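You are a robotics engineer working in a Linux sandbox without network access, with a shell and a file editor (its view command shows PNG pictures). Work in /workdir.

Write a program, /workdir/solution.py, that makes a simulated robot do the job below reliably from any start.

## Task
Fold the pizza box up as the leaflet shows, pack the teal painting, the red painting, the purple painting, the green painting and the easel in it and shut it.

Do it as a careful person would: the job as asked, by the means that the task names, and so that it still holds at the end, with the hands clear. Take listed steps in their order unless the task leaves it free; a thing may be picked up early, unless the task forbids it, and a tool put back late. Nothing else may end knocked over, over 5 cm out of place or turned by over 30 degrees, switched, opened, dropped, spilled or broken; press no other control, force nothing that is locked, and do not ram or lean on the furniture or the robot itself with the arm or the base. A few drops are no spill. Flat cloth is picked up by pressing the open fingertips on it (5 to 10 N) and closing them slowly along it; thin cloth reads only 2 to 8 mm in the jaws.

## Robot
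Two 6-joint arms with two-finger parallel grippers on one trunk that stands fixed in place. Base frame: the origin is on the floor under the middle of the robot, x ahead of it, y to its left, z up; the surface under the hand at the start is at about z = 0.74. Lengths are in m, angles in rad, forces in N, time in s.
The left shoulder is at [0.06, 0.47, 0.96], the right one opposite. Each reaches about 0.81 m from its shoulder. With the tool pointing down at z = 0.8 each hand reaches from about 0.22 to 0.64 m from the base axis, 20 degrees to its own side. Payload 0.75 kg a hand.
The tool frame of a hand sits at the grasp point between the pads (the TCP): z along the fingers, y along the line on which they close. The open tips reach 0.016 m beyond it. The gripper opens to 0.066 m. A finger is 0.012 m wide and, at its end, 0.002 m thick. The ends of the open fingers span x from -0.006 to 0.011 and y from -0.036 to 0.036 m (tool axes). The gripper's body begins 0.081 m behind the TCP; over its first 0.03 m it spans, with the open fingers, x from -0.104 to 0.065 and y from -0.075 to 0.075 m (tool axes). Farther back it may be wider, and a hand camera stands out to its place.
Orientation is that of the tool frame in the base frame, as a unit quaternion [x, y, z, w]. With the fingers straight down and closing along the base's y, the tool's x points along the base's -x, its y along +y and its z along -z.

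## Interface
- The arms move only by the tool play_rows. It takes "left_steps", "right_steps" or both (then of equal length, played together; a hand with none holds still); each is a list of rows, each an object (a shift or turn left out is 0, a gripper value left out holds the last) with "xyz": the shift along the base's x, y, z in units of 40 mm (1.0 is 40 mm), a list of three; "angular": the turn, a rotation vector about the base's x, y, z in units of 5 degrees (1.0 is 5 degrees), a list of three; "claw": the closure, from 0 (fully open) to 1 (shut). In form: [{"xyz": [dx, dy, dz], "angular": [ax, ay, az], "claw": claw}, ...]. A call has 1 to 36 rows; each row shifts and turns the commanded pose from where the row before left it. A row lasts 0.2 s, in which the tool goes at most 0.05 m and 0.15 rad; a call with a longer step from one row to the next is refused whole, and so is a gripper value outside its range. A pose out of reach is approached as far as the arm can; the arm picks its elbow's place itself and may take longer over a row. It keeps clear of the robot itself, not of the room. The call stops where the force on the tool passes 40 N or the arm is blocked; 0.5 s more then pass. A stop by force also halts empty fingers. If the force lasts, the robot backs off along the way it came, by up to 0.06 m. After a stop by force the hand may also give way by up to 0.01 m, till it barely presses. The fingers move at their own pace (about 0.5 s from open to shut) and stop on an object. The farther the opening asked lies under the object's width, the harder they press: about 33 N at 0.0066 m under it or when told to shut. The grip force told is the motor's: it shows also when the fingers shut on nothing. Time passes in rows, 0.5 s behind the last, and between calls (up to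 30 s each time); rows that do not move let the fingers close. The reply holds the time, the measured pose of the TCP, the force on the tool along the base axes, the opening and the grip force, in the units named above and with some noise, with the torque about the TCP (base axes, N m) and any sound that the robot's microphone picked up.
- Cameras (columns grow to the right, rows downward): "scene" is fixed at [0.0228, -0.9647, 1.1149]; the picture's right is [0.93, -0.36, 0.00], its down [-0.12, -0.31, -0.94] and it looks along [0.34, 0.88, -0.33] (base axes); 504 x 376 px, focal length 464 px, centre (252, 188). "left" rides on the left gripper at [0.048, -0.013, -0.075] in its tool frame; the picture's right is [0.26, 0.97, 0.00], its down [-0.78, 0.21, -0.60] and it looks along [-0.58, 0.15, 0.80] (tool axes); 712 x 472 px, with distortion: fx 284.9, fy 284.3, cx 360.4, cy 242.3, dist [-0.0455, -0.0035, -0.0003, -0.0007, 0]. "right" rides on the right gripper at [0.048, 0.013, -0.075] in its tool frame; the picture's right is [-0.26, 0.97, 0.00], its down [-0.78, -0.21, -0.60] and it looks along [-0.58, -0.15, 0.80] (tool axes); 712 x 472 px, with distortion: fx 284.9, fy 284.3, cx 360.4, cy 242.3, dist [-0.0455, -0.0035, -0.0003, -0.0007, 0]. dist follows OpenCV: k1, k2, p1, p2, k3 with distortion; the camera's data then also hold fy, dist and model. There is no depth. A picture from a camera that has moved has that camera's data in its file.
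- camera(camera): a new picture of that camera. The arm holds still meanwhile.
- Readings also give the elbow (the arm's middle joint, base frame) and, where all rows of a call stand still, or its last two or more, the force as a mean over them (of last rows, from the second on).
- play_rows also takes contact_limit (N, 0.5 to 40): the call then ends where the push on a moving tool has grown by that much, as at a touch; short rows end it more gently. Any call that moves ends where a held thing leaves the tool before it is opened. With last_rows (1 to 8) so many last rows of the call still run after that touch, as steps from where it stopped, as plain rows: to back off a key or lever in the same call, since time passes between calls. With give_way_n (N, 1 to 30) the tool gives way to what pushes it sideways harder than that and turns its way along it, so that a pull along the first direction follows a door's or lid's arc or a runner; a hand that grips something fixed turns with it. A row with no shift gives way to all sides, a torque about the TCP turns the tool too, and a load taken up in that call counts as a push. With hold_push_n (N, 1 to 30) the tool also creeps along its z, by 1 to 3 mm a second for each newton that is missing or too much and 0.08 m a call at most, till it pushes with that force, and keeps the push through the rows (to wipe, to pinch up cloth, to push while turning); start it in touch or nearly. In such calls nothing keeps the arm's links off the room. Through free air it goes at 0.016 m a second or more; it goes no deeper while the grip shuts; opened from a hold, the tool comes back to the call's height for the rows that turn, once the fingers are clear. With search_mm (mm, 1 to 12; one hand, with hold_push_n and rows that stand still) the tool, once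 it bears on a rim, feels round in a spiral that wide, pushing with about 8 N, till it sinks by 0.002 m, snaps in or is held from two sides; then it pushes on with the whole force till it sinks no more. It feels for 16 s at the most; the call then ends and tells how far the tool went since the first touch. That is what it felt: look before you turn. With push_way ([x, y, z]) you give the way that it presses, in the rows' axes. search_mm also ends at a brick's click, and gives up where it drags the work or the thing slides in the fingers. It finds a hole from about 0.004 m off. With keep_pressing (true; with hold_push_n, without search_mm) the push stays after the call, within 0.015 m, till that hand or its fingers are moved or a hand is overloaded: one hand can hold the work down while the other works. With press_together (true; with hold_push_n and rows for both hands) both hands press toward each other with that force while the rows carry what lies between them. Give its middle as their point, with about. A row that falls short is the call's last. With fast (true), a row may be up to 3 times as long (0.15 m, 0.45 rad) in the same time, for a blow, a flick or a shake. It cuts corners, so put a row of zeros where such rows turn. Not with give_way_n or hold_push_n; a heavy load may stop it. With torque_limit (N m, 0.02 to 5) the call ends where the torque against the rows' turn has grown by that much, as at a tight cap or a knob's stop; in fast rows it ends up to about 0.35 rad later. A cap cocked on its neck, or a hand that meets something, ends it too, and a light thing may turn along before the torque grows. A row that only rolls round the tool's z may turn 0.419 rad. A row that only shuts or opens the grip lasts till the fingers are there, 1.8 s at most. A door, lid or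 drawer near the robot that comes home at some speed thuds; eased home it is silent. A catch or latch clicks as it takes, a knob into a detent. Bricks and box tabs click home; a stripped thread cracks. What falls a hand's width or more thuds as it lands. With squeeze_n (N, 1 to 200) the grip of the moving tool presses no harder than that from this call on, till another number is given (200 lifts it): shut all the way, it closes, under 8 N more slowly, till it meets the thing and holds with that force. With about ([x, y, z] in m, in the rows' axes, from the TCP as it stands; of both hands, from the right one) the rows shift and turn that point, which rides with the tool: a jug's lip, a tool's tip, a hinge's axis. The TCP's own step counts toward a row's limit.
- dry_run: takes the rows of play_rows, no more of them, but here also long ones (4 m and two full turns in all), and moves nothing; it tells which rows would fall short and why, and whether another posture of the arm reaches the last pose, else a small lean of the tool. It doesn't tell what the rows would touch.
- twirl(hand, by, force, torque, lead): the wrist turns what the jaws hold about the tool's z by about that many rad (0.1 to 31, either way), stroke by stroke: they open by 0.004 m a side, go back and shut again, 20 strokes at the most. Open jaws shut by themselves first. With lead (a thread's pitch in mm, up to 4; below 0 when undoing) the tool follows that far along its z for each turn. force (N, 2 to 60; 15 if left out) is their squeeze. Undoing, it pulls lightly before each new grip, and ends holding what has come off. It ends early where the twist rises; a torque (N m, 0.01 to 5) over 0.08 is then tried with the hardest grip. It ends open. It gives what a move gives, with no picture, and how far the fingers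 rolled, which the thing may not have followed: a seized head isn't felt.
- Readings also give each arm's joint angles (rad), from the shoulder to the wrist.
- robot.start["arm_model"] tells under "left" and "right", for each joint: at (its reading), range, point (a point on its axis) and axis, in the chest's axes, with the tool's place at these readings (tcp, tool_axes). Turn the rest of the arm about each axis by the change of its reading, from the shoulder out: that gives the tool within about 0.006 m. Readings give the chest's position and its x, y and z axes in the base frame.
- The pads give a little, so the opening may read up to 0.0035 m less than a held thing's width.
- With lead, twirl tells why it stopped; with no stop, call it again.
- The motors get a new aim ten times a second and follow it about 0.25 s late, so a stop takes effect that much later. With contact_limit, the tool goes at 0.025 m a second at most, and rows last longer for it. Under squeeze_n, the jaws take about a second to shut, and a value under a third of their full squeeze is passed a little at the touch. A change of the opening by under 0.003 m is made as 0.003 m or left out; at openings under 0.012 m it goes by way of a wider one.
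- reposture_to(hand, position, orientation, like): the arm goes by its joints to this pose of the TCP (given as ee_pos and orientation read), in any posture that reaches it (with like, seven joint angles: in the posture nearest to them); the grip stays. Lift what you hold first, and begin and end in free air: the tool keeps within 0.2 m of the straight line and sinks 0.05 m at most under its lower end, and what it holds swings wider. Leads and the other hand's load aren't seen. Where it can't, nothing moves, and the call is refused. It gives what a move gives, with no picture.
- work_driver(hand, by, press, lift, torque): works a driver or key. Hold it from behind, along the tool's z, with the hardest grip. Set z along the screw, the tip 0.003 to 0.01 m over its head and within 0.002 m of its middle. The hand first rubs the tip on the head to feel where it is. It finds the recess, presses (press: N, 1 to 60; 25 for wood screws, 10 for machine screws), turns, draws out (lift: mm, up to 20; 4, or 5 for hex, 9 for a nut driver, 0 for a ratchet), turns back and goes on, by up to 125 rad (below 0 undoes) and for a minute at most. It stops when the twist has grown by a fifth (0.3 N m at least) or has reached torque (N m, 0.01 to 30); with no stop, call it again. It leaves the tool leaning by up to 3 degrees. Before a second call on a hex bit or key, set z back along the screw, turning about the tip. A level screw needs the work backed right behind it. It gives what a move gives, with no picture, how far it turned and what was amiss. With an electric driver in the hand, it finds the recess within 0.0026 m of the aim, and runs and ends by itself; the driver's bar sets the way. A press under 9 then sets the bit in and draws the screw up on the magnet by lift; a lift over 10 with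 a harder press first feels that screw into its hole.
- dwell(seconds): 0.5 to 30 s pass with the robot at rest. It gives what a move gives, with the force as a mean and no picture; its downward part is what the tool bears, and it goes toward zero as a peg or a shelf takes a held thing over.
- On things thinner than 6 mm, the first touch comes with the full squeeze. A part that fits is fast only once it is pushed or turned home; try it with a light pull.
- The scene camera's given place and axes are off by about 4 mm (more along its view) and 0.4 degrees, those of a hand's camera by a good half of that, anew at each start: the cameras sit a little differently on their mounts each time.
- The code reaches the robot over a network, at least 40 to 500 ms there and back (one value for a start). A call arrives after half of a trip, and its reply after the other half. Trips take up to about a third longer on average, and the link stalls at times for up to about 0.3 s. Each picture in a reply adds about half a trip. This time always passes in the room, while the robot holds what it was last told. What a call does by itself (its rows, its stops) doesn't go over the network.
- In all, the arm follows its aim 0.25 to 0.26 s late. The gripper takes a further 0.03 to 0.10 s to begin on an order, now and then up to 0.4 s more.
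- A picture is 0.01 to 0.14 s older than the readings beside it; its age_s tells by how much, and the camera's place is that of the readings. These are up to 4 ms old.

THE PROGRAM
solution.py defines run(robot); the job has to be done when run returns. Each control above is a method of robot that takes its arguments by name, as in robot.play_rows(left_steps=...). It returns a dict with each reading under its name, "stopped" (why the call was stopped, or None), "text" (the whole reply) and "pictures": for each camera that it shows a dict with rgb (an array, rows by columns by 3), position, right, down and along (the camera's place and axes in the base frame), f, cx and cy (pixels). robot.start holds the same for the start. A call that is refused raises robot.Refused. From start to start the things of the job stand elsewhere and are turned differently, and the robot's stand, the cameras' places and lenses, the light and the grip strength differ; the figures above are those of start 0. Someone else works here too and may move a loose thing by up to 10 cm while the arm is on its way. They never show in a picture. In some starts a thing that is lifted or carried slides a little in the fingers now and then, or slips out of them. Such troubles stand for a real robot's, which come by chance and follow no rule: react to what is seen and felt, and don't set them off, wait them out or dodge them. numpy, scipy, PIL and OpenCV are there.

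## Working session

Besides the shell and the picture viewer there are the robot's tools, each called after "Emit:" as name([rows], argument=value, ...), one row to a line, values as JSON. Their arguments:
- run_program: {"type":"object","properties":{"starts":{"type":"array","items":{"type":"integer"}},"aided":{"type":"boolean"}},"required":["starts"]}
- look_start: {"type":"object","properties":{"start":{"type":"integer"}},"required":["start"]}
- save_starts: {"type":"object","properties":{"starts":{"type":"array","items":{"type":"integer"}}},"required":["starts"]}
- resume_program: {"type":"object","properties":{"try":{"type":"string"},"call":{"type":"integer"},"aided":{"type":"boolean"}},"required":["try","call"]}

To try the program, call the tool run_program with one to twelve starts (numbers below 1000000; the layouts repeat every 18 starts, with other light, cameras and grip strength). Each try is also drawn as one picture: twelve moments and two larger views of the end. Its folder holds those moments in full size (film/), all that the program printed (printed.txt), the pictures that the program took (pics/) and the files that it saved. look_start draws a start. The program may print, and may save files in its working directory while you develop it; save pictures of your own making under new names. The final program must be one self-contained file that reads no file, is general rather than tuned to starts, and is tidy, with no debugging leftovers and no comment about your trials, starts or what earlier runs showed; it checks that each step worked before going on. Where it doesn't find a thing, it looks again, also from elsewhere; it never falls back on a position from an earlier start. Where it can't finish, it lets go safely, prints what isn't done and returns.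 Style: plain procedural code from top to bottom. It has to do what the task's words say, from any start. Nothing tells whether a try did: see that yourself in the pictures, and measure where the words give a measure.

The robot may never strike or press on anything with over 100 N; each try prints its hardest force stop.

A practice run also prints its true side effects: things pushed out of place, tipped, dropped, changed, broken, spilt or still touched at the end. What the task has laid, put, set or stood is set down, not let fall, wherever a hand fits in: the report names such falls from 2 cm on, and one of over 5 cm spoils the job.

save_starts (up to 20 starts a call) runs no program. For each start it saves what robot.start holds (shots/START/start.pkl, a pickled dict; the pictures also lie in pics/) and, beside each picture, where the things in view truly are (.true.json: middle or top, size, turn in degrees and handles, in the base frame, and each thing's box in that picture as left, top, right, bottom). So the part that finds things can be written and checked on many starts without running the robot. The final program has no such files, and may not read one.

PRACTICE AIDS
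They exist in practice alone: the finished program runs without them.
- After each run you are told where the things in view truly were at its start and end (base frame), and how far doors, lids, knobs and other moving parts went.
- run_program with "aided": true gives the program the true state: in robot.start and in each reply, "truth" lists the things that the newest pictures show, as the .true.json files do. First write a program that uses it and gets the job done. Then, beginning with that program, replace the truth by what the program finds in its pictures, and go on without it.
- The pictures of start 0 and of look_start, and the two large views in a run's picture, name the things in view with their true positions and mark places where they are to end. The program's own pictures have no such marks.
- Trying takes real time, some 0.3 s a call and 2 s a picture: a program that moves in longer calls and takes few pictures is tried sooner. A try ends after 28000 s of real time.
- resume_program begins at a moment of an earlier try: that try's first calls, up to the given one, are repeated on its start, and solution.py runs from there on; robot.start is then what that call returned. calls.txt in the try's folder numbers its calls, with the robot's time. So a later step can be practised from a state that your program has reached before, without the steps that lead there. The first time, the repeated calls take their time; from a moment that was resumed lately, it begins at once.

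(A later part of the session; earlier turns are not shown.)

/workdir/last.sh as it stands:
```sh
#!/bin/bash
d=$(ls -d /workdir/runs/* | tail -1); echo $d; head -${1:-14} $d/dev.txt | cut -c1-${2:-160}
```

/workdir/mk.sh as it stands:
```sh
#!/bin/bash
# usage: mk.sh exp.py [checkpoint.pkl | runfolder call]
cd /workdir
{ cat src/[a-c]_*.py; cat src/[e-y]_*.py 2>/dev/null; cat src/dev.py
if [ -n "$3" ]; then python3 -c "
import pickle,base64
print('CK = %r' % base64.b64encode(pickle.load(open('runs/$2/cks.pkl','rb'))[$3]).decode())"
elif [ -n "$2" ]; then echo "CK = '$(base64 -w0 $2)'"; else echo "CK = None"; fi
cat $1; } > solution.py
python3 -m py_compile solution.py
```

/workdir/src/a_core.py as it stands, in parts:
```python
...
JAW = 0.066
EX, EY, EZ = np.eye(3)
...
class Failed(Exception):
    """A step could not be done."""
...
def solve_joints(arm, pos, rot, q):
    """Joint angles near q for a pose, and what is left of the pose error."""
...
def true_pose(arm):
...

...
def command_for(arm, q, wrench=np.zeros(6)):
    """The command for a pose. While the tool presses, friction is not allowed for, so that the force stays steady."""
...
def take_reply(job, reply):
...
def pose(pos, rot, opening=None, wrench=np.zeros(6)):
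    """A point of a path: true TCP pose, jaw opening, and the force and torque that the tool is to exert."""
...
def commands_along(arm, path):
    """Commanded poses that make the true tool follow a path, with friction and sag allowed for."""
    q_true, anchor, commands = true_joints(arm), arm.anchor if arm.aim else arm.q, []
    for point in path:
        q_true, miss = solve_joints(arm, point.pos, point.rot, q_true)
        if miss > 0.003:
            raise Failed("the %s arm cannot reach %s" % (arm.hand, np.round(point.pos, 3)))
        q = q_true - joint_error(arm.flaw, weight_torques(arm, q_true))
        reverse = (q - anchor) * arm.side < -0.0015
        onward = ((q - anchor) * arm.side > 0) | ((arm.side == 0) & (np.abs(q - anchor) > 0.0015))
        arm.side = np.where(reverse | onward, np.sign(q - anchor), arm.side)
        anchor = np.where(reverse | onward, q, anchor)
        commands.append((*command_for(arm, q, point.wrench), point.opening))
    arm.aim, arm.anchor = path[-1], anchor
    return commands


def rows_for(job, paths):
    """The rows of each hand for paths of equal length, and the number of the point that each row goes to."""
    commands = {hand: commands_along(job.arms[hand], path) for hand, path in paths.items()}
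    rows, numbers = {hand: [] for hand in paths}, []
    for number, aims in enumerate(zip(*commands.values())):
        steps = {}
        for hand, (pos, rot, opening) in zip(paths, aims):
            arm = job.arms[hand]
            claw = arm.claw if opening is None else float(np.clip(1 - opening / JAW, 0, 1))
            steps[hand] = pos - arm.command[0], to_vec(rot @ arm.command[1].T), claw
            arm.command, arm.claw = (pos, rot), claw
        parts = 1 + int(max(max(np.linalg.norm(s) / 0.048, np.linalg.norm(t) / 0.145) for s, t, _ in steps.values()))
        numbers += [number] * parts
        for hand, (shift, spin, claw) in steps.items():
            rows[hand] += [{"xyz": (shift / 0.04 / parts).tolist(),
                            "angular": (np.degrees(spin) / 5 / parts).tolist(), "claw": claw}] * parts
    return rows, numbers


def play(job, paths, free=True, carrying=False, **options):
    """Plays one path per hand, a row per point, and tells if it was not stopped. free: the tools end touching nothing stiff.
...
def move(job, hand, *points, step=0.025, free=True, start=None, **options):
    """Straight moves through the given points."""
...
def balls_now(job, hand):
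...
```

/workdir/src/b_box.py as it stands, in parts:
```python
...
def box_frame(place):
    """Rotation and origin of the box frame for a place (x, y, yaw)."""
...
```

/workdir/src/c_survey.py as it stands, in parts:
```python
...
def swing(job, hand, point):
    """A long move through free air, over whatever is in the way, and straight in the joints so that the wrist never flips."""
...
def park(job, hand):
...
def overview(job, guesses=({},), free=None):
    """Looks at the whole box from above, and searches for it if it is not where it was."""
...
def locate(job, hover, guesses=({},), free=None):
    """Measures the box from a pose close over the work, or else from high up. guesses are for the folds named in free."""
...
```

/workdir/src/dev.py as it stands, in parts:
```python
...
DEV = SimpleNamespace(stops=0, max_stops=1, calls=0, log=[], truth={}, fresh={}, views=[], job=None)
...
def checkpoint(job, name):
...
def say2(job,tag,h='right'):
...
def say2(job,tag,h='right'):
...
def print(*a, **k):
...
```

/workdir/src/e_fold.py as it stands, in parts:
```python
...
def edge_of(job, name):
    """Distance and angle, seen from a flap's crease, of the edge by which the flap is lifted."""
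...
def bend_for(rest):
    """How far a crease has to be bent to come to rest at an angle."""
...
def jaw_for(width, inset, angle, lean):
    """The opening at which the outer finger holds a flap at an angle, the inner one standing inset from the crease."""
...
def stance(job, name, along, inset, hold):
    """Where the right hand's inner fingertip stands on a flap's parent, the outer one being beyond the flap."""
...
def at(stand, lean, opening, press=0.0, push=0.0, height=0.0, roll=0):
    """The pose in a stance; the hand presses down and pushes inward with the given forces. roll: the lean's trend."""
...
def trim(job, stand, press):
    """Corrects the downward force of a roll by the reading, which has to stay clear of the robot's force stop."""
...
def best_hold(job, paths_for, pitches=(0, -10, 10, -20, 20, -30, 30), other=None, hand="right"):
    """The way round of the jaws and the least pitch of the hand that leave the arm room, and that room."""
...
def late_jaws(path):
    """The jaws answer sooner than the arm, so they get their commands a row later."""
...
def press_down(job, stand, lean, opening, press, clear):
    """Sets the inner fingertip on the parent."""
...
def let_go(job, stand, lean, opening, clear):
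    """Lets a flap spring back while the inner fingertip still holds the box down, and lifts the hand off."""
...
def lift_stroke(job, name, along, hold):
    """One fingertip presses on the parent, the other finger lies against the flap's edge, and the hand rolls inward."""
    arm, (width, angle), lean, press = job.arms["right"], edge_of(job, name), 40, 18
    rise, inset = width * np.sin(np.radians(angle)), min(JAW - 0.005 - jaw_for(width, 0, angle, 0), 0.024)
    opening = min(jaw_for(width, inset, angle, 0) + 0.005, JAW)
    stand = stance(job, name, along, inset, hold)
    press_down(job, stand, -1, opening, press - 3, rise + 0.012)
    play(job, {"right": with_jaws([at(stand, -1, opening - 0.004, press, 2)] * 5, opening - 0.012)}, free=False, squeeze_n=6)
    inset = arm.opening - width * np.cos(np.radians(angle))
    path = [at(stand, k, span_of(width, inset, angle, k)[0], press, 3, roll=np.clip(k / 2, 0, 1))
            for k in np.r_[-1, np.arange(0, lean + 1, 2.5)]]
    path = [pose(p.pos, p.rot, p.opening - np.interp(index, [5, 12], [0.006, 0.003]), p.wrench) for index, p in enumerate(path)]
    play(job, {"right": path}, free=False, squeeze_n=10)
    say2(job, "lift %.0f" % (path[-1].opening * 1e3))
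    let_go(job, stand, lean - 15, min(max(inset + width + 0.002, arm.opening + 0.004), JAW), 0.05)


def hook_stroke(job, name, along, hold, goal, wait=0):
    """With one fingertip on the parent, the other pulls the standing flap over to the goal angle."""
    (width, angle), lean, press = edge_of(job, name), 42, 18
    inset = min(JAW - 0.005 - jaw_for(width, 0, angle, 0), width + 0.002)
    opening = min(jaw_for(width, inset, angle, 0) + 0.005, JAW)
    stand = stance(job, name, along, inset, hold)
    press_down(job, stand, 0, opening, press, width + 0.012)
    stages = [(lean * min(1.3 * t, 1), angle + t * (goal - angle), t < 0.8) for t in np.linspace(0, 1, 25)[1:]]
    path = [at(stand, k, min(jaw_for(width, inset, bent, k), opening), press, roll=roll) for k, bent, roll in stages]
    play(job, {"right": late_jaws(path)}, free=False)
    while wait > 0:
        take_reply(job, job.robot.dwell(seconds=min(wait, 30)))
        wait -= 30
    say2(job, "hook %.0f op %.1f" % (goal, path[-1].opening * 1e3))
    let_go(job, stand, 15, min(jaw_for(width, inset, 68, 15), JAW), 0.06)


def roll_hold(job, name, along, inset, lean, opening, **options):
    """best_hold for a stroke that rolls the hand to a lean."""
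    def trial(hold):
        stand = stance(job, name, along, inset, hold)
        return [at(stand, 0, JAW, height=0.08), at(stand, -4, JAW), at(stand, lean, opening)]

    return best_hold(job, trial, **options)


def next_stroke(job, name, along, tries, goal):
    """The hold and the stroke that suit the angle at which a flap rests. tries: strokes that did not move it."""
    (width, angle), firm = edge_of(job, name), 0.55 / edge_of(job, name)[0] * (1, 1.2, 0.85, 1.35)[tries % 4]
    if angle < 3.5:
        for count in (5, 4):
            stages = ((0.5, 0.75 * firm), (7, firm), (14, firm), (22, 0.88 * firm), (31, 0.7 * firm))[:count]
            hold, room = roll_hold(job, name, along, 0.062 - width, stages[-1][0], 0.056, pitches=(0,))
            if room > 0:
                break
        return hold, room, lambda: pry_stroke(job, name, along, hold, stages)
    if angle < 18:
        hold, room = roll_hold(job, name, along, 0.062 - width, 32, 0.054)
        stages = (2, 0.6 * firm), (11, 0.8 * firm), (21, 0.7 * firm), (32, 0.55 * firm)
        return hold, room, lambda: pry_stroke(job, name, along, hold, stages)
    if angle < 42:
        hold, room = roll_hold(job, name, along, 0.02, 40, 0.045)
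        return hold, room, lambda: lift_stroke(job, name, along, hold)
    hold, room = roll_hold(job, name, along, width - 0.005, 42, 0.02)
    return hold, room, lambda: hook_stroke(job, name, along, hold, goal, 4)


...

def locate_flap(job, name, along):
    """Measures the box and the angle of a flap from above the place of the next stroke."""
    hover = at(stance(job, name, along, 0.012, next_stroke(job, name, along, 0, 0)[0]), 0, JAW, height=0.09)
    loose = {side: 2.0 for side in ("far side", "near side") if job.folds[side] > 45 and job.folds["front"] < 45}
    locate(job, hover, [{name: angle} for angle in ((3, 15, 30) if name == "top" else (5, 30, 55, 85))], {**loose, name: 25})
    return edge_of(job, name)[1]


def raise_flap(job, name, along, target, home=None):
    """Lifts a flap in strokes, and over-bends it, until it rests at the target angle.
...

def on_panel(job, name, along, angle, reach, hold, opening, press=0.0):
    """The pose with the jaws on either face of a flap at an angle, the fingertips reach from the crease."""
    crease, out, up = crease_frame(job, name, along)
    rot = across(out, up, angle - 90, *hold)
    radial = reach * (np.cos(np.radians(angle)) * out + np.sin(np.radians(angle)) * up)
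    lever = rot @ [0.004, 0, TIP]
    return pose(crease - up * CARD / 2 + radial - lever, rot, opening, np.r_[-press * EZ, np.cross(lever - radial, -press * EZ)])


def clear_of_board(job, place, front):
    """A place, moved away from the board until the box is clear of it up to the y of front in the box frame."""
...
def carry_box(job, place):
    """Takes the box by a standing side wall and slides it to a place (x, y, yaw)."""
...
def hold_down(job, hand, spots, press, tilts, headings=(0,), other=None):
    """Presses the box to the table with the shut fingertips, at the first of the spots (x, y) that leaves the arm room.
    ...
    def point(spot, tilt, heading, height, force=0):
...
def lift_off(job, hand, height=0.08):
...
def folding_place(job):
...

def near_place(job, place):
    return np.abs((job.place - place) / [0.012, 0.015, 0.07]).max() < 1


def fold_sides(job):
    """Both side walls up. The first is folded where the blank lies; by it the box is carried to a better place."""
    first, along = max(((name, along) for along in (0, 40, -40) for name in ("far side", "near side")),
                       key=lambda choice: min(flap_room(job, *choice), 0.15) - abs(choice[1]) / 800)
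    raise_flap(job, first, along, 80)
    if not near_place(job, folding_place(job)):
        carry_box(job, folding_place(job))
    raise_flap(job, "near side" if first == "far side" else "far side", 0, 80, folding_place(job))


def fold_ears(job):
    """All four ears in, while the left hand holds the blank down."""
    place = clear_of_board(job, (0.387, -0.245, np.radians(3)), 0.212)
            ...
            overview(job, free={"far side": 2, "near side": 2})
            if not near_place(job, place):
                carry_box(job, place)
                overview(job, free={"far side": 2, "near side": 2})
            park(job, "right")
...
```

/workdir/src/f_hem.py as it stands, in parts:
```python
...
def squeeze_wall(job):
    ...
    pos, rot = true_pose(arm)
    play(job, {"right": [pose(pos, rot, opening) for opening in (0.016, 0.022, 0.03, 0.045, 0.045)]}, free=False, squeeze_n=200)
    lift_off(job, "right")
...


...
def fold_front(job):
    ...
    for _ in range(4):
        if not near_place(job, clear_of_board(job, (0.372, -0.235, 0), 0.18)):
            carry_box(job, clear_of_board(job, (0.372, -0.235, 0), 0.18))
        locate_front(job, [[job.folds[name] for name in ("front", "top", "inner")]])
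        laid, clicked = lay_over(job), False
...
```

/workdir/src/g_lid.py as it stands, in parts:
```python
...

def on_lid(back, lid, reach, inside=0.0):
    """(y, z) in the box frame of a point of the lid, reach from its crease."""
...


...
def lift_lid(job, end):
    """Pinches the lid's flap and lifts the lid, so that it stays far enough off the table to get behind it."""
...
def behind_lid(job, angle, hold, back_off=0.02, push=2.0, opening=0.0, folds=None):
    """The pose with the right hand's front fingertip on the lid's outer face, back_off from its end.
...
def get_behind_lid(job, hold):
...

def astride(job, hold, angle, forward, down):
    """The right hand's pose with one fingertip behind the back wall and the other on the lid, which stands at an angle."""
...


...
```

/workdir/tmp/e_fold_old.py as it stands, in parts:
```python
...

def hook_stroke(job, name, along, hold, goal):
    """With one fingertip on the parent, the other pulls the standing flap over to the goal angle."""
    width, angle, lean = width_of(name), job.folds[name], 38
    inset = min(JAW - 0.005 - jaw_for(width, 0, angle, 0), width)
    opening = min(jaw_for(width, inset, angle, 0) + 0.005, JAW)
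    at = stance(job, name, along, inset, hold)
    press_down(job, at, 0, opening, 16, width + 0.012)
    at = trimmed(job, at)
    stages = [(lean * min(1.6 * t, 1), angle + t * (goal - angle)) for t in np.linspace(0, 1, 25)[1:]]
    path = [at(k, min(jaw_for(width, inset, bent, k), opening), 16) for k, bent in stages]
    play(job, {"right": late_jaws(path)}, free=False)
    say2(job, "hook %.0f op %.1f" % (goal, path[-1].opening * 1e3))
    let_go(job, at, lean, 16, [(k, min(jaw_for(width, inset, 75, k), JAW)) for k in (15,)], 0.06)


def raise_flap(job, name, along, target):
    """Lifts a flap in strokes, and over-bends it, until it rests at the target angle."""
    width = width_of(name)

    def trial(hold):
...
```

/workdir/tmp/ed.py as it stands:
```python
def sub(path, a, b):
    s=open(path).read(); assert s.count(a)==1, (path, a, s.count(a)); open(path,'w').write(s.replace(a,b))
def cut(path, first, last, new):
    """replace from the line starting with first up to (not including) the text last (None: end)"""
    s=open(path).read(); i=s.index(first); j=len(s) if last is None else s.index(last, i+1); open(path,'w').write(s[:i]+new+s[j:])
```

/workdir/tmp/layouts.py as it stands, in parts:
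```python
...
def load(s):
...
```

View /workdir/tmp/a.png

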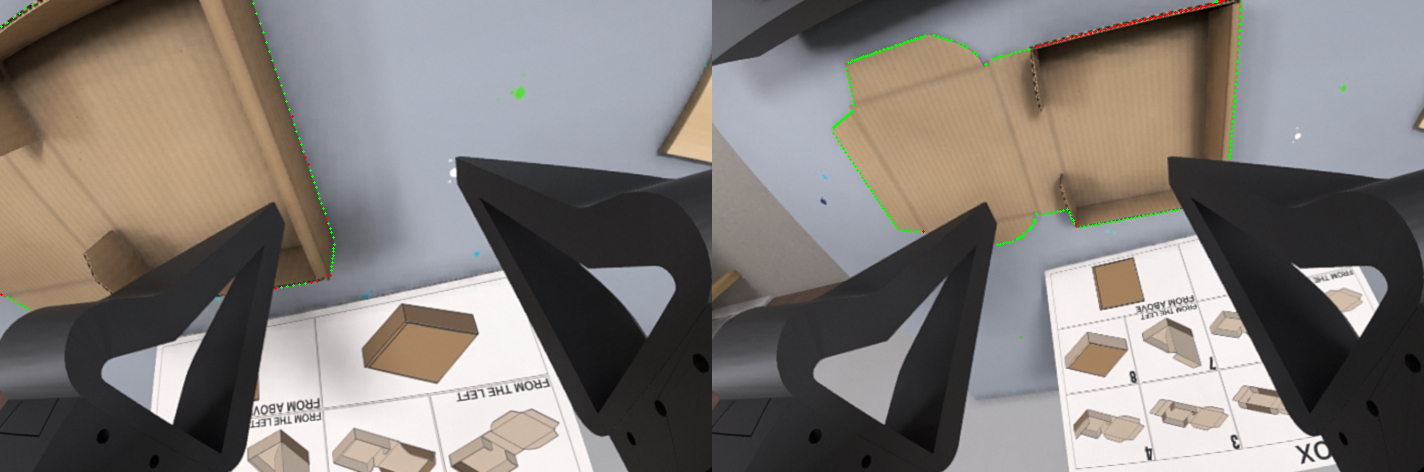

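```bash
cd /workdir && grep -E "^[0-9]+ (lifted|released|99|down|hook)|CHECK|^\(" runs/070_*/printed.txt | cut -c1-200 | head -20; grep -E "^[0-9]+ |^(left|push)" runs/078_*/printed.txt runs/079_*/printed.txt 2>/dev/null | cut -d: -f2- | cut -c1-200 | head -30; ls runs | tail -15 | tr '\n' ' '
```

```text
610 hook 162 op 14.8 [-53 -226 2.7][-62 -226 11.1] op13 gf0 F[-11 -2 25] 387 -148 y6 t0 | be82,83 w81,162,54
621 hook 162 op 14.8 [64 -228 12.2][54 -229 3.1] op14 gf0 F[8 -1 18] 386 -148 y6 t0 | be82,83 w159,95,54
CHECKPOINT wings call 624 t 1786 384 -149 y6 t0 | be82,83 w93,95,54
(-1, 0) 0.5
633 lifted [1 -153 225.0][1 -151 224.0] op2 gf34 F[-6 -5 -2] 383 -148 y6 t0 | be82,87 w93,95,50 L61,14
636 released [1 -316 181.3][1 -276 186.6] op40 gf0 F[1 1 -6] 383 -147 y6 t0 | be82,84 w93,95,54 L24,2
(-1, 0) 0.45234139773229154
640 99 [-0 -70 203.4][-0 -70 203.4] op0 gf26 F[-7 -3 -1] 383 -147 y6 t0 | be82,90 w93,95,54 L88,12
642 down [-1 -279 93.3][-1 -279 93.3] op0 gf26 F[-6 3 3] 383 -147 y6 t0 | be82,85 w93,95,54 L38,3
CHECKPOINT raised call 644 t 1854 383 -147 y6 t0 | be82,85 w93,95,54 L38,3
(-1, 0) 0.5
left (-1, 0) 0.30473185563257876
659 anchor [-1 84 51.3][-1 84 51.3] op0 gf25 F[-2 0 16] 352 -186 y1 t0 | be85,85 w93,95,54 L37,2
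push (-1, 0) 0.48275709331387884
669 ready b90 a150 f54 rho20 gap11.3 c [ 82.7 140.8] e [ 96.8 120.7] B [-96.3  33.8] FL [9.5 0.9] FR [-0.2  3.6] box [-0.3  3. ] t 0
670 155/57 b90 a156 f64 rho18 gap0.4 c [ 82.2 111.2] e [98.5 95. ] B [-95.4  32.9] FL [0.6 4.7] FR [-0.8  2.2] box [-0.5  1.7] t 0
671 158/82 b88 a159 f84 rho17 gap0.2 c [78.5 96.9] e [87.7 75.1] B [-96.5  33.6] FL [12.7  3. ] FR [-2.6 -0.9] box [0.7 2.5] t 0
672 160/96 b85 a156 f107 rho27 gap0.3 c [68.3 93.5] e [68.4 79.2] B [-98.1  34.5] FL [12.7  3.6] FR [-3.5 -0.2] box [1.1 5.1] t 0
673 162/102 b85 a156 f114 rho27 gap0.1 c [65.1 92.5] e [63.5 78.4] B [-98.5  34.8] FL [3. 5.] FR [-3.  -1.4] box [2.3 5.6] t 0
674 167/102 b86 a164 f116 rho27 gap-0.2 c [69.  69.7] e [65. 56.] B [-97.3  35.5] FL [6.  4.6] FR [-4.2 -0.3] box [1.  5.1] t 0
675 172/101 b86 a169 f121 rho25 gap-0.3 c [68.8 59.4] e [62.6 45.2] B [-97.3  35.6] FL [1.5 3.7] FR [-3.1 -1.4] box [0.6 5.9] t 0
676 173/100 b88 a172 f119 rho24 gap-0.6 c [71.5 52.1] e [64.8 36.9] B [-96.8  36. ] FL [1.1 1.6] FR [-0.8 -0.8] box [-2.1  7.7] t 0
677 let go b86 a168 f92 rho33 gap0.1 c [82.9 54. ] e [82.7 46.2] B [-97.5  33.3] FL [-2.7 -6. ] FR [0.3 1.7] box [-1.9  4.9] t 0
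679 pressed b84 a152 f70 rho65 gap-59.9 c [67.3 44. ] e [ 87.6 104.1] B [-98.8  32.8] FL [ 0.7 13.8] FR [-1.6  1.9] box [-0.3 -0.8] t 0
682 off b57 a110 f69 rho119 gap-60.6 c [ 62.5 145.9] e [-16.1 204.8] B [-129.2  111.6] FL [-5.9 -5.4] FR [ 1.2 -5.1] box [-0.3 -1. ] t 0
683 end [2 -129 111.6][2 -80 156.2] op66 gf0 F[-0 1 -5] 352 -183 y1 t0 | be87,87 w92,94,69 L57,54
left (-1, 0) 0.30473185563257876
660 anchor [1 85 51.7][1 85 51.7] op0 gf26 F[-0 0 16] 352 -186 y1 t0 | be85,85 w93,95,54 L37,2
push (-1, 0) 0.42413138988865484
670 ready b90 a151 f54 rho19 gap13.5 c [ 83.9 141. ] e [ 97.7 118.4] B [-95.7  33.6] FL [10.1  0.7] FR [-0.1  3.9] box [-0.1  1.7] t 0
671 155/57 b90 a156 f61 rho16 gap0.8 c [ 82.7 111.4] e [100.5  94.8] B [-94.8  33.3] FL [-0.3  4.6] FR [-2.2  2.3] box [0.2 0.8] t 0
672 158/82 b86 a160 f78 rho16 gap0.3 c [79.1 96.5] e [90.5 74.8] B [-97.   33.7] FL [12.5  4. ] FR [-4.4  0.5] box [1.  2.7] t 0
673 160/96 b85 a156 f104 rho26 gap0.2 c [69.  94.8] e [69.9 80.4] B [-98.1  34.9] FL [7.7 4.1] FR [-3.5 -1.8] box [2.1 3.8] t 0
674 162/102 b85 a158 f111 rho26 gap0.5 c [68.  89.2] e [66.4 74.8] B [-97.9  35.1] FL [8.2 4.5] FR [-4.5 -1.4] box [2.8 3.7] t 0
675 167/102 b86 a164 f116 rho26 gap-0.4 c [68.7 70.6] e [65.1 56.8] B [-97.7  35.2] FL [5.9 5. ] FR [-4.4 -1.9] box [2.3 3.7] t 0
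676 172/101 b86 a169 f122 rho25 gap-0.6 c [68.2 59.7] e [61.9 45.5] B [-97.4  35.4] FL [3.  4.9] FR [-4.3 -2. ] box [2.  4.3] t 1
677 173/100 b87 a172 f120 rho24 gap-0.9 c [69.9 52.1] e [63.  36.6] B [-97.1  35.7] FL [-0.8  1.7] FR [-2.  -0.8] box [-0.6  6.6] t 0
678 held b90 a175 f126 rho19 gap-0.8 c [72.9 48.2] e [61.3 30.2] B [-100.    33.6] FL [2.4 0.5] FR [-5.4 14.4] box [-0.   6.5] t 0
679 let go b88 a182 f85 rho-19 gap9.5 c [90.3 62.8] e [82.3  2.2] B [-104.6   30.9] FL [-10.8  -5.1] FR [1.2 8.7] box [ 0.6 10.5] t 0
681 pressed b87 a182 f85 rho-5 gap-20.8 c [60.7 46.5] e [82.2  2.2] B [-104.4   31. ] FL [ 6.5 18.3] FR [-0.1  9.2] box [0.8 6.3] t 0
684 off b88 a182 f85 rho-102 gap-15.9 c [ 61.  144.2] e [82.3  2.5] B [-136.3  111.2] FL [-2. -6.] FR [ 0.8 -4.8] box [0.9 6.1] t 0
080_start11 080_start6 081_start0 081_start11 081_start6 082_start0 082_start11 082_start6 083_start0 084_start0 085_start0 086_start0 087_start0 088_start0 089_start0 
```

```bash
cd /workdir && python3 - <<'EOF'
import sys; sys.path.insert(0,'tmp')
from ed import *
sub('src/f_hem.py','''[pose(pos, rot, opening) for opening in (0.016, 0.022, 0.03, 0.045, 0.045)]''','''[pose(pos + 0.003 * EZ, rot, opening) for opening in (0.016, 0.022, 0.028, 0.028)]''')
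sub('src/f_hem.py','''        if not near_place(job, clear_of_board(job, (0.372, -0.235, 0), 0.18)):
            carry_box(job, clear_of_board(job, (0.372, -0.235, 0), 0.18))
''','''        bring_box(job, clear_of_board(job, (0.372, -0.235, 0), 0.18))
''')
p='src/e_fold.py'
cut(p,'def near_place(job, place):','def fold_sides','''def bring_box(job, place):
    """Carries the box to a place, unless it is near enough to it; tells if it did."""
    far = np.abs((job.place - place) / [0.012, 0.015, 0.07]).max() > 1
    if far:
        carry_box(job, place)
    return far


''')
sub(p,'''    if not near_place(job, folding_place(job)):
        carry_box(job, folding_place(job))
''','''    bring_box(job, folding_place(job))
''')
sub(p,'''            if not near_place(job, place):
                carry_box(job, place)
                overview''','''            if bring_box(job, place):
                overview''')
p='src/g_lid.py'
sub(p,'def on_lid(back','''def fold_wings(job):
    """The lid's two wings up, a little past upright so that they will pass inside the walls, and its flap half way."""
    for name, along, target, x, yaw in (("far wing", -225, 94, 0.375, -3), ("near wing", -225, 94, 0.385, 4), ("flap", 0, 48, 0.385, 4)):
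        place = clear_of_board(job, (x, -0.18, np.radians(yaw)), 0.1)
        bring_box(job, place)
        raise_flap(job, name, along, target, place)
        checkpoint(job, name)


def on_lid(back''')
sub(p,'def astride(','''def bend_lid(job):
    """Pushes the lid upright from behind, and eases it back."""
    start = job.folds["back"] + job.folds["lid"]
    hold = best_hold(job, lambda hold: [behind_lid(job, angle, hold) for angle in np.linspace(start, 99, 6)],
                     other=balls_now(job, "left"))[0]
    get_behind_lid(job, hold)
    play(job, {"right": [behind_lid(job, angle, hold) for angle in np.arange(start + 2, 100, 2)]}, free=False)
    take_reply(job, job.robot.dwell(seconds=3))
    say2(job, "upright")
    play(job, {"right": [behind_lid(job, angle, hold, push=0) for angle in np.arange(98, 30, -3)]}, free=False)
    pos, rot = true_pose(job.arms["right"])
    move(job, "right", pose(pos - 0.04 * box_frame(job.place)[0][:, 1] + 0.03 * EZ, rot, 0.0))


def locate_lid(job, angles):
    """Measures the box and the angle at which its lid rests, from these first guesses."""
    overview(job, [dict(back=min(angle - 2, 57), lid=max(angle - 57, 2)) for angle in angles], dict(back=10, lid=3, flap=4))
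    return job.folds["back"] + job.folds["lid"]


def packing_place(job):
    return clear_of_board(job, (0.35, -0.185, 0), 0.1)


def crease_back(job):
    """Creases the back wall while the left hand can still hold the empty floor down; the lid then stays half open."""
    bring_box(job, packing_place(job))
    for _ in range(5):
        angle = locate_lid(job, (2, 25, 40))
        if angle > 33:
            return
        park(job, "right")
        hold_down(job, "left", [(-30, 15), (-55, 15)], 15, (30, 35, 40))
        if angle < 18:
            lift_lid(job, 74)
        else:
            bend_lid(job)
        lift_off(job, "left", 0.1)
        park(job, "left")
    raise Failed("the lid could not be raised")


def astride(''')
EOF
cat > dev/y4.py <<'EOF'
def experiment(job):
    DEV.max_stops=2; fold_wings(job); crease_back(job); checkpoint(job,'back')
EOF
./mk.sh dev/y4.py 089_start0 344 && echo ok
```

```text
ok
```

Emit:
resume_program(try="089_start0", call=344, aided=true)

```text
start 0: the program ran to its end; ended at 1306 s after 148 calls; force stops 3, the hardest at 49 N; side effects: art box right dust is still touched; picture: runs/090_start0/film.png
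truly, at the start (base frame, m): pizza box middle [0.319, -0.186, 0.741], turned 158.0 degrees; teal painting middle [0.472, 0.347, 0.757], turned 159.0 degrees; pizza box inside top [0.319, -0.187, 0.743], turned 158.0 degrees; red painting middle [0.388, 0.38, 0.757], turned 160.0 degrees; purple painting middle [0.438, 0.259, 0.757], turned 157.0 degrees; green painting middle [0.354, 0.291, 0.757], turned 161.0 degrees; easel middle [0.362, 0.186, 0.758], turned 159.0 degrees; pizza box right front ear middle [0.251, -0.032, 0.741], turned to -0.0 degrees (shut 90.0, open 0.0); pizza box inner wall middle [0.382, -0.028, 0.741], turned to 0.0 degrees (shut 90.0, open 0.0); pizza box wall top middle [0.372, -0.053, 0.741], turned to -0.0 degrees (shut 90.0, open 0.0); pizza box front wall middle [0.362, -0.078, 0.741], turned to -0.0 degrees (shut 90.0, open 0.0); pizza box right side middle [0.207, -0.141, 0.741], turned to 0.0 degrees (shut 90.0, open 0.0); pizza box left front ear middle [0.475, -0.122, 0.741], turned to -0.0 degrees (shut 90.0, open 0.0); mini painting board middle [0.396, 0.275, 0.744], turned 159.0 degrees; pizza box left side middle [0.431, -0.231, 0.741], turned to 0.0 degrees (shut 90.0, open 0.0); pizza box right back ear middle [0.165, -0.248, 0.741], turned to 0.0 degrees (shut 90.0, open 0.0)
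truly, at the end (base frame, m): pizza box middle [0.397, -0.18, 0.742], turned -175.0 degrees; teal painting middle [0.472, 0.347, 0.757], turned 159.0 degrees; pizza box inside top [0.397, -0.182, 0.743], turned -175.0 degrees; red painting middle [0.388, 0.38, 0.757], turned 160.0 degrees; purple painting middle [0.438, 0.259, 0.757], turned 157.0 degrees; green painting middle [0.354, 0.291, 0.757], turned 161.0 degrees; easel middle [0.362, 0.186, 0.758], turned 159.0 degrees; pizza box right lid wing middle [0.338, -0.416, 0.754], turned to 139.2 degrees (shut 90.0, open 0.0); pizza box lid middle [0.416, -0.406, 0.741], turned to 0.0 degrees (shut 90.0, open 0.0); pizza box back wall middle [0.407, -0.296, 0.742], turned to -0.0 degrees (shut 90.0, open 0.0); pizza box lid flap middle [0.425, -0.512, 0.742], turned to 0.1 degrees (shut 90.0, open 0.0); pizza box right back ear middle [0.335, -0.278, 0.766], turned to 82.6 degrees (shut 90.0, open 0.0); pizza box left lid wing middle [0.504, -0.402, 0.76], turned to 100.8 degrees (shut 90.0, open 0.0); pizza box right side middle [0.301, -0.188, 0.766], turned to 89.6 degrees (shut 90.0, open 0.0); pizza box left side middle [0.493, -0.172, 0.766], turned to 89.4 degrees (shut 90.0, open 0.0); mini painting board middle [0.396, 0.275, 0.744], turned 159.0 degrees
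truly, parts that move: pizza box right front ear turns from 90 (shut) to 0 (open) degrees: -0 at the start, -0 to 109.6 on the way, 89.6 at the end; pizza box inner wall turns from 90 (shut) to 0 (open) degrees: 0 at the start, 0 to 110.2 on the way, 87.3 at the end; pizza box wall top turns from 90 (shut) to 0 (open) degrees: -0 at the start, -0 to 93.8 on the way, 91.9 at the end; pizza box front wall turns from 90 (shut) to 0 (open) degrees: -0 at the start, -0 to 92.5 on the way, 89.4 at the end; pizza box right side turns from 90 (shut) to 0 (open) degrees: 0 at the start, 0 to 91.7 on the way, 89.6 at the end; pizza box left front ear turns from 90 (shut) to 0 (open) degrees: -0 at the start, -0 to 106.6 on the way, 89.6 at the end; pizza box left side turns from 90 (shut) to 0 (open) degrees: 0 at the start, 0 to 91.7 on the way, 89.4 at the end; pizza box right back ear turns from 90 (shut) to 0 (open) degrees: 0 at the start, 0 to 82.8 on the way, 82.6 at the end
CHECKPOINT far wing call 420 t 1119 358 -187 y-4 t0 | be83,83 w101,0,0
FAILED
```

```bash
cd /workdir && ./last.sh 90 150
```

```text
/workdir/runs/090_start0
346 locate 365 -251 y-3 err [-0.3 -1.2 -0.1] n140 s0.99 d1.3 
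354 locate 376 -180 y-3 err [-0.8 -0.2  0.1] n158 s0.91 d1.5 fw 7/0
-- far wing (-1, 10) 0.21
364 slip 11 [117 -226 12.9][73 -229 5.3] op44 gf0 F[3 2 23] 369 -185 y-4 t0 | be83,83
368 locate 374 -180 y-3 err [-0.4  0.1  0.1] n139 s0.95 d0.6 fw -1/0
-- far wing (-1, 0) 0.0
388 locate 364 -182 y-3 err [-1.  -0.1  0.3] n131 s0.98 d1.4 fw 22/18
-- far wing (-1, 10) 0.19
394 lift 41 [102 -227 33.0][70 -229 6.6] op41 gf6 F[4 -2 19] 360 -187 y-3 t0 | be83,83 w86,0,0
398 locate 366 -182 y-2 err [-0.4 -0.3  0.2] n128 s0.90 d0.5 fw 48/44
-- far wing (-1, 10) 0.19
404 hook 165 op 10.9 [70 -228 13.4][61 -229 5.9] op11 gf0 F[10 0 22] 360 -187 y-3 t0 | be83,83 w158,0,0
  STOP 405 stopped in row 14 (right hand): the force on the tool passed its limit at 49 N (the readin
409 locate 364 -181 y-3 err [-0.5  0.1  0.2] n108 s0.92 d1.4 fw 85/94
-- far wing (-1, 10) 0.19
415 hook 171 op 7.9 [59 -229 10.4][54 -229 5.8] op7 gf0 F[7 -1 25] 358 -187 y-4 t0 | be83,83 w169,0,0
  STOP 416 stopped in row 11 (right hand): the force on the tool passed its limit at 49 N (the readin
420 locate 363 -181 y-3 err [-0.9  0.3  0.2] n113 s0.90 d1.4 fw 91/101
CHECKPOINT far wing call 420 t 1119 358 -187 y-4 t0 | be83,83 w101,0,0
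422 locate 363 -181 y-3 err [-0.9  0.1 -0. ] n76 s0.83 d1.4 
424 overview 364 -181 y-3 err [ 0.  -0.  -0.1] n298 s0.94 d0.4 
432 locate 385 -181 y4 err [ 0.6 -1.  -0.2] n219 s0.84 d1.2 nw 4/0
434 overview 384 -180 y4 err [-0.2  0.   0.1] n256 s0.91 d0.6 nw 1/0
-- near wing (1, 0) 0.12
454 locate 391 -181 y4 err [ 0.2 -1.5 -0.3] n191 s0.85 d1.2 nw 20/15
456 overview 390 -179 y4 err [ 0.1 -0.1 -0. ] n254 s0.88 d0.4 nw 16/15
-- near wing (1, 0) 0.14
472 locate 405 -175 y5 err [ 0.5 -0.5 -0.2] n200 s0.90 d1.2 nw 36/34
-- near wing (1, 0) 0.17
479 lift 28 [-68 -226 4.7][-88 -226 20.6] op26 gf0 F[-16 -0 31] 398 -180 y5 t0 | be83,83 w101,114,0
483 locate 404 -176 y5 err [ 0.3 -0.7 -0.2] n197 s0.84 d1.0 nw 62/60
485 overview 403 -174 y6 err [-0.7  0.2 -0. ] n219 s0.90 d0.5 nw 62/60
-- near wing (1, 0) 0.2
  STOP 492 stopped in row 20 (right hand): the force on the tool passed its limit at 40 N (the readin
FAILED 
```

```bash
cd /workdir && cat > tmp/lg.py <<'EOF'
import pickle,numpy as np,sys,glob
from scipy.spatial.transform import Rotation as R
np.set_printoptions(precision=2,suppress=True,linewidth=200)
run,h=sys.argv[1],sys.argv[2]; want=set()
for a in sys.argv[3:]:
    a=[int(x) for x in a.split('-')]; want|=set(range(a[0],a[-1]+1))
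for c,n,r,s in pickle.load(open(glob.glob('/workdir/runs/%s*/log.pkl'%run)[0],'rb')):
    if c in want and 'time_s' in r:
        z=R.from_quat(r[h+'_orientation']).as_matrix()[:,2]
        print(c,n[:4],np.round(np.array(r[h+'_ee_pos'])*1e3).astype(int),'z',z,'op%.0f'%(1e3*r[h+'_opening']),'F',np.round(r[h+'_ft_force']).astype(int),'q',np.array(r[h+'_joint angles'])[[0,1,3,4,5,6]],'cmd-read',np.round((s[h][0][0]-r[h+'_ee_pos'])*1e3).astype(int) if s else '',(r['stopped'] or '')[:22])
EOF
python3 tmp/lg.py 090 right 402-407 413-418 489-492
```

```text
402 play [ 442 -414  761] z [-0.   -0.23 -0.97] op66 F [-3 -1 26] q [ 0.26  0.54  1.91 -0.32  0.78 -1.14] cmd-read [-3  6 -3] 
403 play [ 414 -398  765] z [ 0.69 -0.16 -0.71] op9 F [ 5 -3 20] q [ 0.45  0.46  2.5  -2.33  0.65  1.15] cmd-read [-17   3 -11] 
404 dwel [ 417 -397  766] z [ 0.69 -0.15 -0.71] op11 F [10  0 22] q [ 0.44  0.47  2.5  -2.35  0.65  1.18] cmd-read [-19   3 -12] 
405 play [ 428 -402  771] z [ 0.57 -0.18 -0.8 ] op30 F [0 0 3] q [ 0.39  0.41  2.39 -1.97  0.43  0.68] cmd-read [14 -4  4] stopped in row 14 (rig
406 play [ 441 -409  768] z [ 0.27 -0.22 -0.94] op56 F [-6 -1 13] q [ 0.31  0.44  2.13 -0.7   0.48 -0.71] cmd-read [4 5 7] 
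407 play [ 429 -408  823] z [ 0.26 -0.24 -0.94] op56 F [ 0 -1 -8] q [ 0.33  0.26  2.15 -0.56  0.63 -0.85] cmd-read [10  9 20] 
413 play [ 426 -414  761] z [ 0.01 -0.23 -0.97] op48 F [ 2  0 22] q [ 0.27  0.5   1.98 -0.34  0.74 -1.1 ] cmd-read [-3  7  0] 
414 play [ 405 -396  764] z [ 0.69 -0.15 -0.71] op7 F [ 8  0 25] q [ 0.46  0.46  2.53 -2.34  0.67  1.21] cmd-read [-14   5  -8] 
415 dwel [ 405 -396  764] z [ 0.69 -0.15 -0.71] op7 F [ 7 -2 25] q [ 0.46  0.46  2.53 -2.34  0.67  1.21] cmd-read [-14   5  -8] 
416 play [ 416 -400  771] z [ 0.61 -0.18 -0.77] op25 F [1 1 3] q [ 0.42  0.4   2.45 -2.12  0.5   0.89] cmd-read [23 -4  8] stopped in row 11 (rig
417 play [ 434 -409  769] z [ 0.26 -0.23 -0.94] op63 F [-10  -2  16] q [ 0.32  0.42  2.15 -0.72  0.48 -0.69] cmd-read [ 7  6 10] 
418 play [ 424 -406  823] z [ 0.26 -0.24 -0.94] op63 F [ 1  0 -7] q [ 0.35  0.26  2.16 -0.57  0.63 -0.84] cmd-read [11 10 24] 
489 play [ 332 -408  763] z [-0.03 -0.04 -1.  ] op63 F [ 6  1 -6] q [ 0.25  0.3   2.35 -0.07  0.52 -1.4 ] cmd-read [10  7 17] 
490 play [ 333 -408  763] z [-0.03 -0.05 -1.  ] op63 F [ 1  0 -6] q [ 0.25  0.3   2.35 -0.08  0.52 -1.4 ] cmd-read [15  8 18] 
491 play [ 333 -409  759] z [-0.02 -0.04 -1.  ] op63 F [ 0  0 19] q [ 0.25  0.32  2.35 -0.08  0.51 -1.4 ] cmd-read [-2  5  5] 
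```

```bash
cd /workdir && python3 - <<'EOF'
import sys; sys.path.insert(0,'tmp')
from ed import *
p='src/a_core.py'
sub(p,'''    """Commanded poses that make the true tool follow a path, with friction and sag allowed for."""''','''    """Commanded poses that make the true tool follow a path, with friction and sag allowed for,
    and the rows that each needs: while the tool presses, no joint is to turn fast."""''')
sub(p,'''        q_true, miss = solve_joints(arm, point.pos, point.rot, q_true)
        if miss > 0.003:
            raise Failed("the %s arm cannot reach %s" % (arm.hand, np.round(point.pos, 3)))
        q =''','''        before, (q_true, miss) = q_true, solve_joints(arm, point.pos, point.rot, q_true)
        if miss > 0.003:
            raise Failed("the %s arm cannot reach %s" % (arm.hand, np.round(point.pos, 3)))
        q =''')
sub(p,'''        commands.append((*command_for(arm, q, point.wrench), point.opening))''','''        commands.append((*command_for(arm, q, point.wrench), point.opening, point.wrench.any() * np.abs(q_true - before).max() / 0.07))''')
sub(p,'''        for hand, (pos, rot, opening) in zip(paths, aims):''','''        for hand, (pos, rot, opening, _) in zip(paths, aims):''')
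sub(p,'''        parts = 1 + int(max(max(np.linalg.norm(s) / 0.048, np.linalg.norm(t) / 0.145) for s, t, _ in steps.values()))''',
'''        parts = 1 + int(max(max(np.linalg.norm(shift) / 0.048, np.linalg.norm(spin) / 0.145, aim[3])
                            for (shift, spin, _), aim in zip(steps.values(), aims)))''')
p='src/e_fold.py'
cut(p,'def hook_stroke(','def roll_hold','''def hook_stroke(job, name, along, hold, goal):
    """With one fingertip on the parent, the other pulls the standing flap over to the goal angle."""
    (width, angle), lean, press = edge_of(job, name), 42, 17
    inset = min(JAW - 0.005 - jaw_for(width, 0, angle, 0), width + 0.002)
    opening = min(jaw_for(width, inset, angle, 0) + 0.005, JAW)
    stand = stance(job, name, along, inset, hold)
    press_down(job, stand, 0, opening, press, width + 0.012)
    for part in np.split(np.linspace(0, 1, 25)[1:], 3):
        stages = [(lean * min(1.3 * t, 1), angle + t * (goal - angle), t < 0.8) for t in part]
        path = [at(stand, k, min(jaw_for(width, inset, bent, k), opening), press, roll=roll) for k, bent, roll in stages]
        if not play(job, {"right": late_jaws(path)}, free=False):
            break
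        trim(job, stand, press + 4)
    take_reply(job, job.robot.dwell(seconds=4))
    say2(job, "hook %.0f op %.1f" % (goal, path[-1].opening * 1e3))
    let_go(job, stand, 15, min(jaw_for(width, inset, 68, 15), JAW), 0.06)


''')
sub(p,'hook_stroke(job, name, along, hold, goal, 4)','hook_stroke(job, name, along, hold, goal)')
sub(p,'''    play(job, {"right": path}, free=False, squeeze_n=10)
    say2(job, "lift %.0f" % (path[-1].opening * 1e3))
''','''    play(job, {"right": path}, free=False, squeeze_n=10)
    say2(job, "lift %.0f" % (path[-1].opening * 1e3))
    trim(job, stand, press + 4)
''')
cut(p,'def locate_flap(','def on_panel','''def locate_flap(job, name, along, angles, spread):
    """Measures the box and the angle of a flap, from these first guesses, from above the place of the next stroke.
    A flap that stands is seen from farther inside, so that its edge shows against the table."""
    inset = 0.06 if min(angles) > 45 else 0.012
    hover = at(stance(job, name, along, inset, next_stroke(job, name, along, 0, 0)[0]), 0, JAW, height=0.09)
    loose = {side: 2.0 for side in ("far side", "near side") if job.folds[side] > 45 and job.folds["front"] < 45}
    locate(job, hover, [{name: angle} for angle in angles], {**loose, name: spread})
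    return edge_of(job, name)[1]


def raise_flap(job, name, along, target, home=None):
    """Lifts a flap in strokes, and over-bends it, until it rests at the target angle.
    home: where to carry the box if the arm has no room."""
    goal, last, tries, hooks = bend_for(target) + 12, -9, 0, 0
    for _ in range(16):
        guesses = (job.folds[name],) if last < 0 else (55, 80, 95) if hooks else (3, 15, 30) if name == "top" else (5, 30, 55, 85)
        angle = locate_flap(job, name, along, guesses, 0.5 if last < 0 else 25)
        if angle > target - 4 - 2 * max(hooks - 1, 0) and (hooks or target < 60):
            return
        hold, room, stroke = next_stroke(job, name, along, tries, goal)
        if room < 0.02 and home is not None and np.abs((job.place - home) / [0.008, 0.02, 0.05]).max() > 1:
            carry_box(job, home)
            continue
        tries = tries + 1 if angle < last + 2 else 0
        goal += min(target - angle, 4) / 0.66 if hooks else 0
        hold, room, stroke = next_stroke(job, name, along, tries, goal)
        print("--", name, hold, round(room, 2))
        if room < -0.1 or tries > 5:
            break
        last, hooks = angle, hooks + (angle >= 42)
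        swing(job, "right", at(stance(job, name, along, 0.012, hold), 0, JAW, height=0.09))
        stroke()
    raise Failed("the %s could not be folded up" % name)


''')
EOF
grep -n "locate_flap" src/*.py; sed -i 's/max_stops=2/max_stops=5/' dev/y4.py; ./mk.sh dev/y4.py 089_start0 344 && echo ok
```

```text
src/e_fold.py:263:def locate_flap(job, name, along, angles, spread):
src/e_fold.py:279:        angle = locate_flap(job, name, along, guesses, 0.5 if last < 0 else 25)
ok
```

Emit:
resume_program(try="089_start0", call=344, aided=true)

```text
start 0: the program ran to its end; ended at 1579 s after 251 calls; force stops 1, the hardest at 40 N; side effects: none; picture: runs/091_start0/film.png
truly, at the start (base frame, m): pizza box middle [0.319, -0.186, 0.741], turned 158.0 degrees; teal painting middle [0.472, 0.347, 0.757], turned 159.0 degrees; pizza box inside top [0.319, -0.187, 0.743], turned 158.0 degrees; red painting middle [0.388, 0.38, 0.757], turned 160.0 degrees; purple painting middle [0.438, 0.259, 0.757], turned 157.0 degrees; green painting middle [0.354, 0.291, 0.757], turned 161.0 degrees; easel middle [0.362, 0.186, 0.758], turned 159.0 degrees; pizza box right front ear middle [0.251, -0.032, 0.741], turned to -0.0 degrees (shut 90.0, open 0.0); pizza box inner wall middle [0.382, -0.028, 0.741], turned to 0.0 degrees (shut 90.0, open 0.0); pizza box wall top middle [0.372, -0.053, 0.741], turned to -0.0 degrees (shut 90.0, open 0.0); pizza box front wall middle [0.362, -0.078, 0.741], turned to -0.0 degrees (shut 90.0, open 0.0); pizza box right side middle [0.207, -0.141, 0.741], turned to 0.0 degrees (shut 90.0, open 0.0); pizza box left front ear middle [0.475, -0.122, 0.741], turned to -0.0 degrees (shut 90.0, open 0.0);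 mini painting board middle [0.396, 0.275, 0.744], turned 159.0 degrees; pizza box left side middle [0.431, -0.231, 0.741], turned to 0.0 degrees (shut 90.0, open 0.0); pizza box right back ear middle [0.165, -0.248, 0.741], turned to 0.0 degrees (shut 90.0, open 0.0)
truly, at the end (base frame, m): pizza box middle [0.383, -0.187, 0.742], turned -176.0 degrees; teal painting middle [0.472, 0.347, 0.757], turned 159.0 degrees; pizza box inside top [0.384, -0.189, 0.743], turned -176.0 degrees; red painting middle [0.388, 0.38, 0.757], turned 160.0 degrees; purple painting middle [0.438, 0.259, 0.757], turned 157.0 degrees; green painting middle [0.354, 0.291, 0.757], turned 161.0 degrees; easel middle [0.362, 0.186, 0.758], turned 159.0 degrees; pizza box right back ear middle [0.319, -0.283, 0.766], turned to 82.5 degrees (shut 90.0, open 0.0); pizza box right side middle [0.287, -0.193, 0.766], turned to 89.5 degrees (shut 90.0, open 0.0); pizza box wall top middle [0.378, -0.099, 0.789], turned to 91.8 degrees (shut 90.0, open 0.0); pizza box left back ear middle [0.459, -0.274, 0.766], turned to 83.0 degrees (shut 90.0, open 0.0); pizza box back wall middle [0.391, -0.303, 0.742], turned to -0.0 degrees (shut 90.0, open 0.0); pizza box right front ear middle [0.311, -0.103, 0.766], turned to 89.6 degrees (shut 90.0, open 0.0); pizza box inner wall middle [0.378, -0.103, 0.766], turned to 87.3 degrees (shut 90.0, open 0.0); pizza box front wall middle [0.378, -0.096, 0.766], turned to 89.4 degrees (shut 90.0, open 0.0); pizza box left side middle [0.48, -0.181, 0.766], turned to 89.4 degrees (shut 90.0, open 0.0)
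truly, parts that move: pizza box right front ear turns from 90 (shut) to 0 (open) degrees: -0 at the start, -0 to 89.6 on the way, 89.6 at the end; pizza box inner wall turns from 90 (shut) to 0 (open) degrees: 0 at the start, 0 to 87.3 on the way, 87.3 at the end; pizza box wall top turns from 90 (shut) to 0 (open) degrees: -0 at the start, -0 to 91.9 on the way, 91.8 at the end; pizza box front wall turns from 90 (shut) to 0 (open) degrees: -0 at the start, -0 to 89.4 on the way, 89.4 at the end; pizza box right side turns from 90 (shut) to 0 (open) degrees: 0 at the start, 0 to 89.6 on the way, 89.5 at the end; pizza box left front ear turns from 90 (shut) to 0 (open) degrees: -0 at the start, -0 to -0 on the way, -0 at the end; pizza box left side turns from 90 (shut) to 0 (open) degrees: 0 at the start, 0 to 89.6 on the way, 89.4 at the end; pizza box right back ear turns from 90 (shut) to 0 (open) degrees: 0 at the start, 0 to 82.6 on the way, 82.5 at the end
CHECKPOINT far wing call 404 t 1079 362 -185 y-4 t0 | be83,83 w94,0,0
CHECKPOINT near wing call 470 t 1247 395 -179 y5 t0 | be83,83 w94,97,0
FAILED the flap could not be folded up
```

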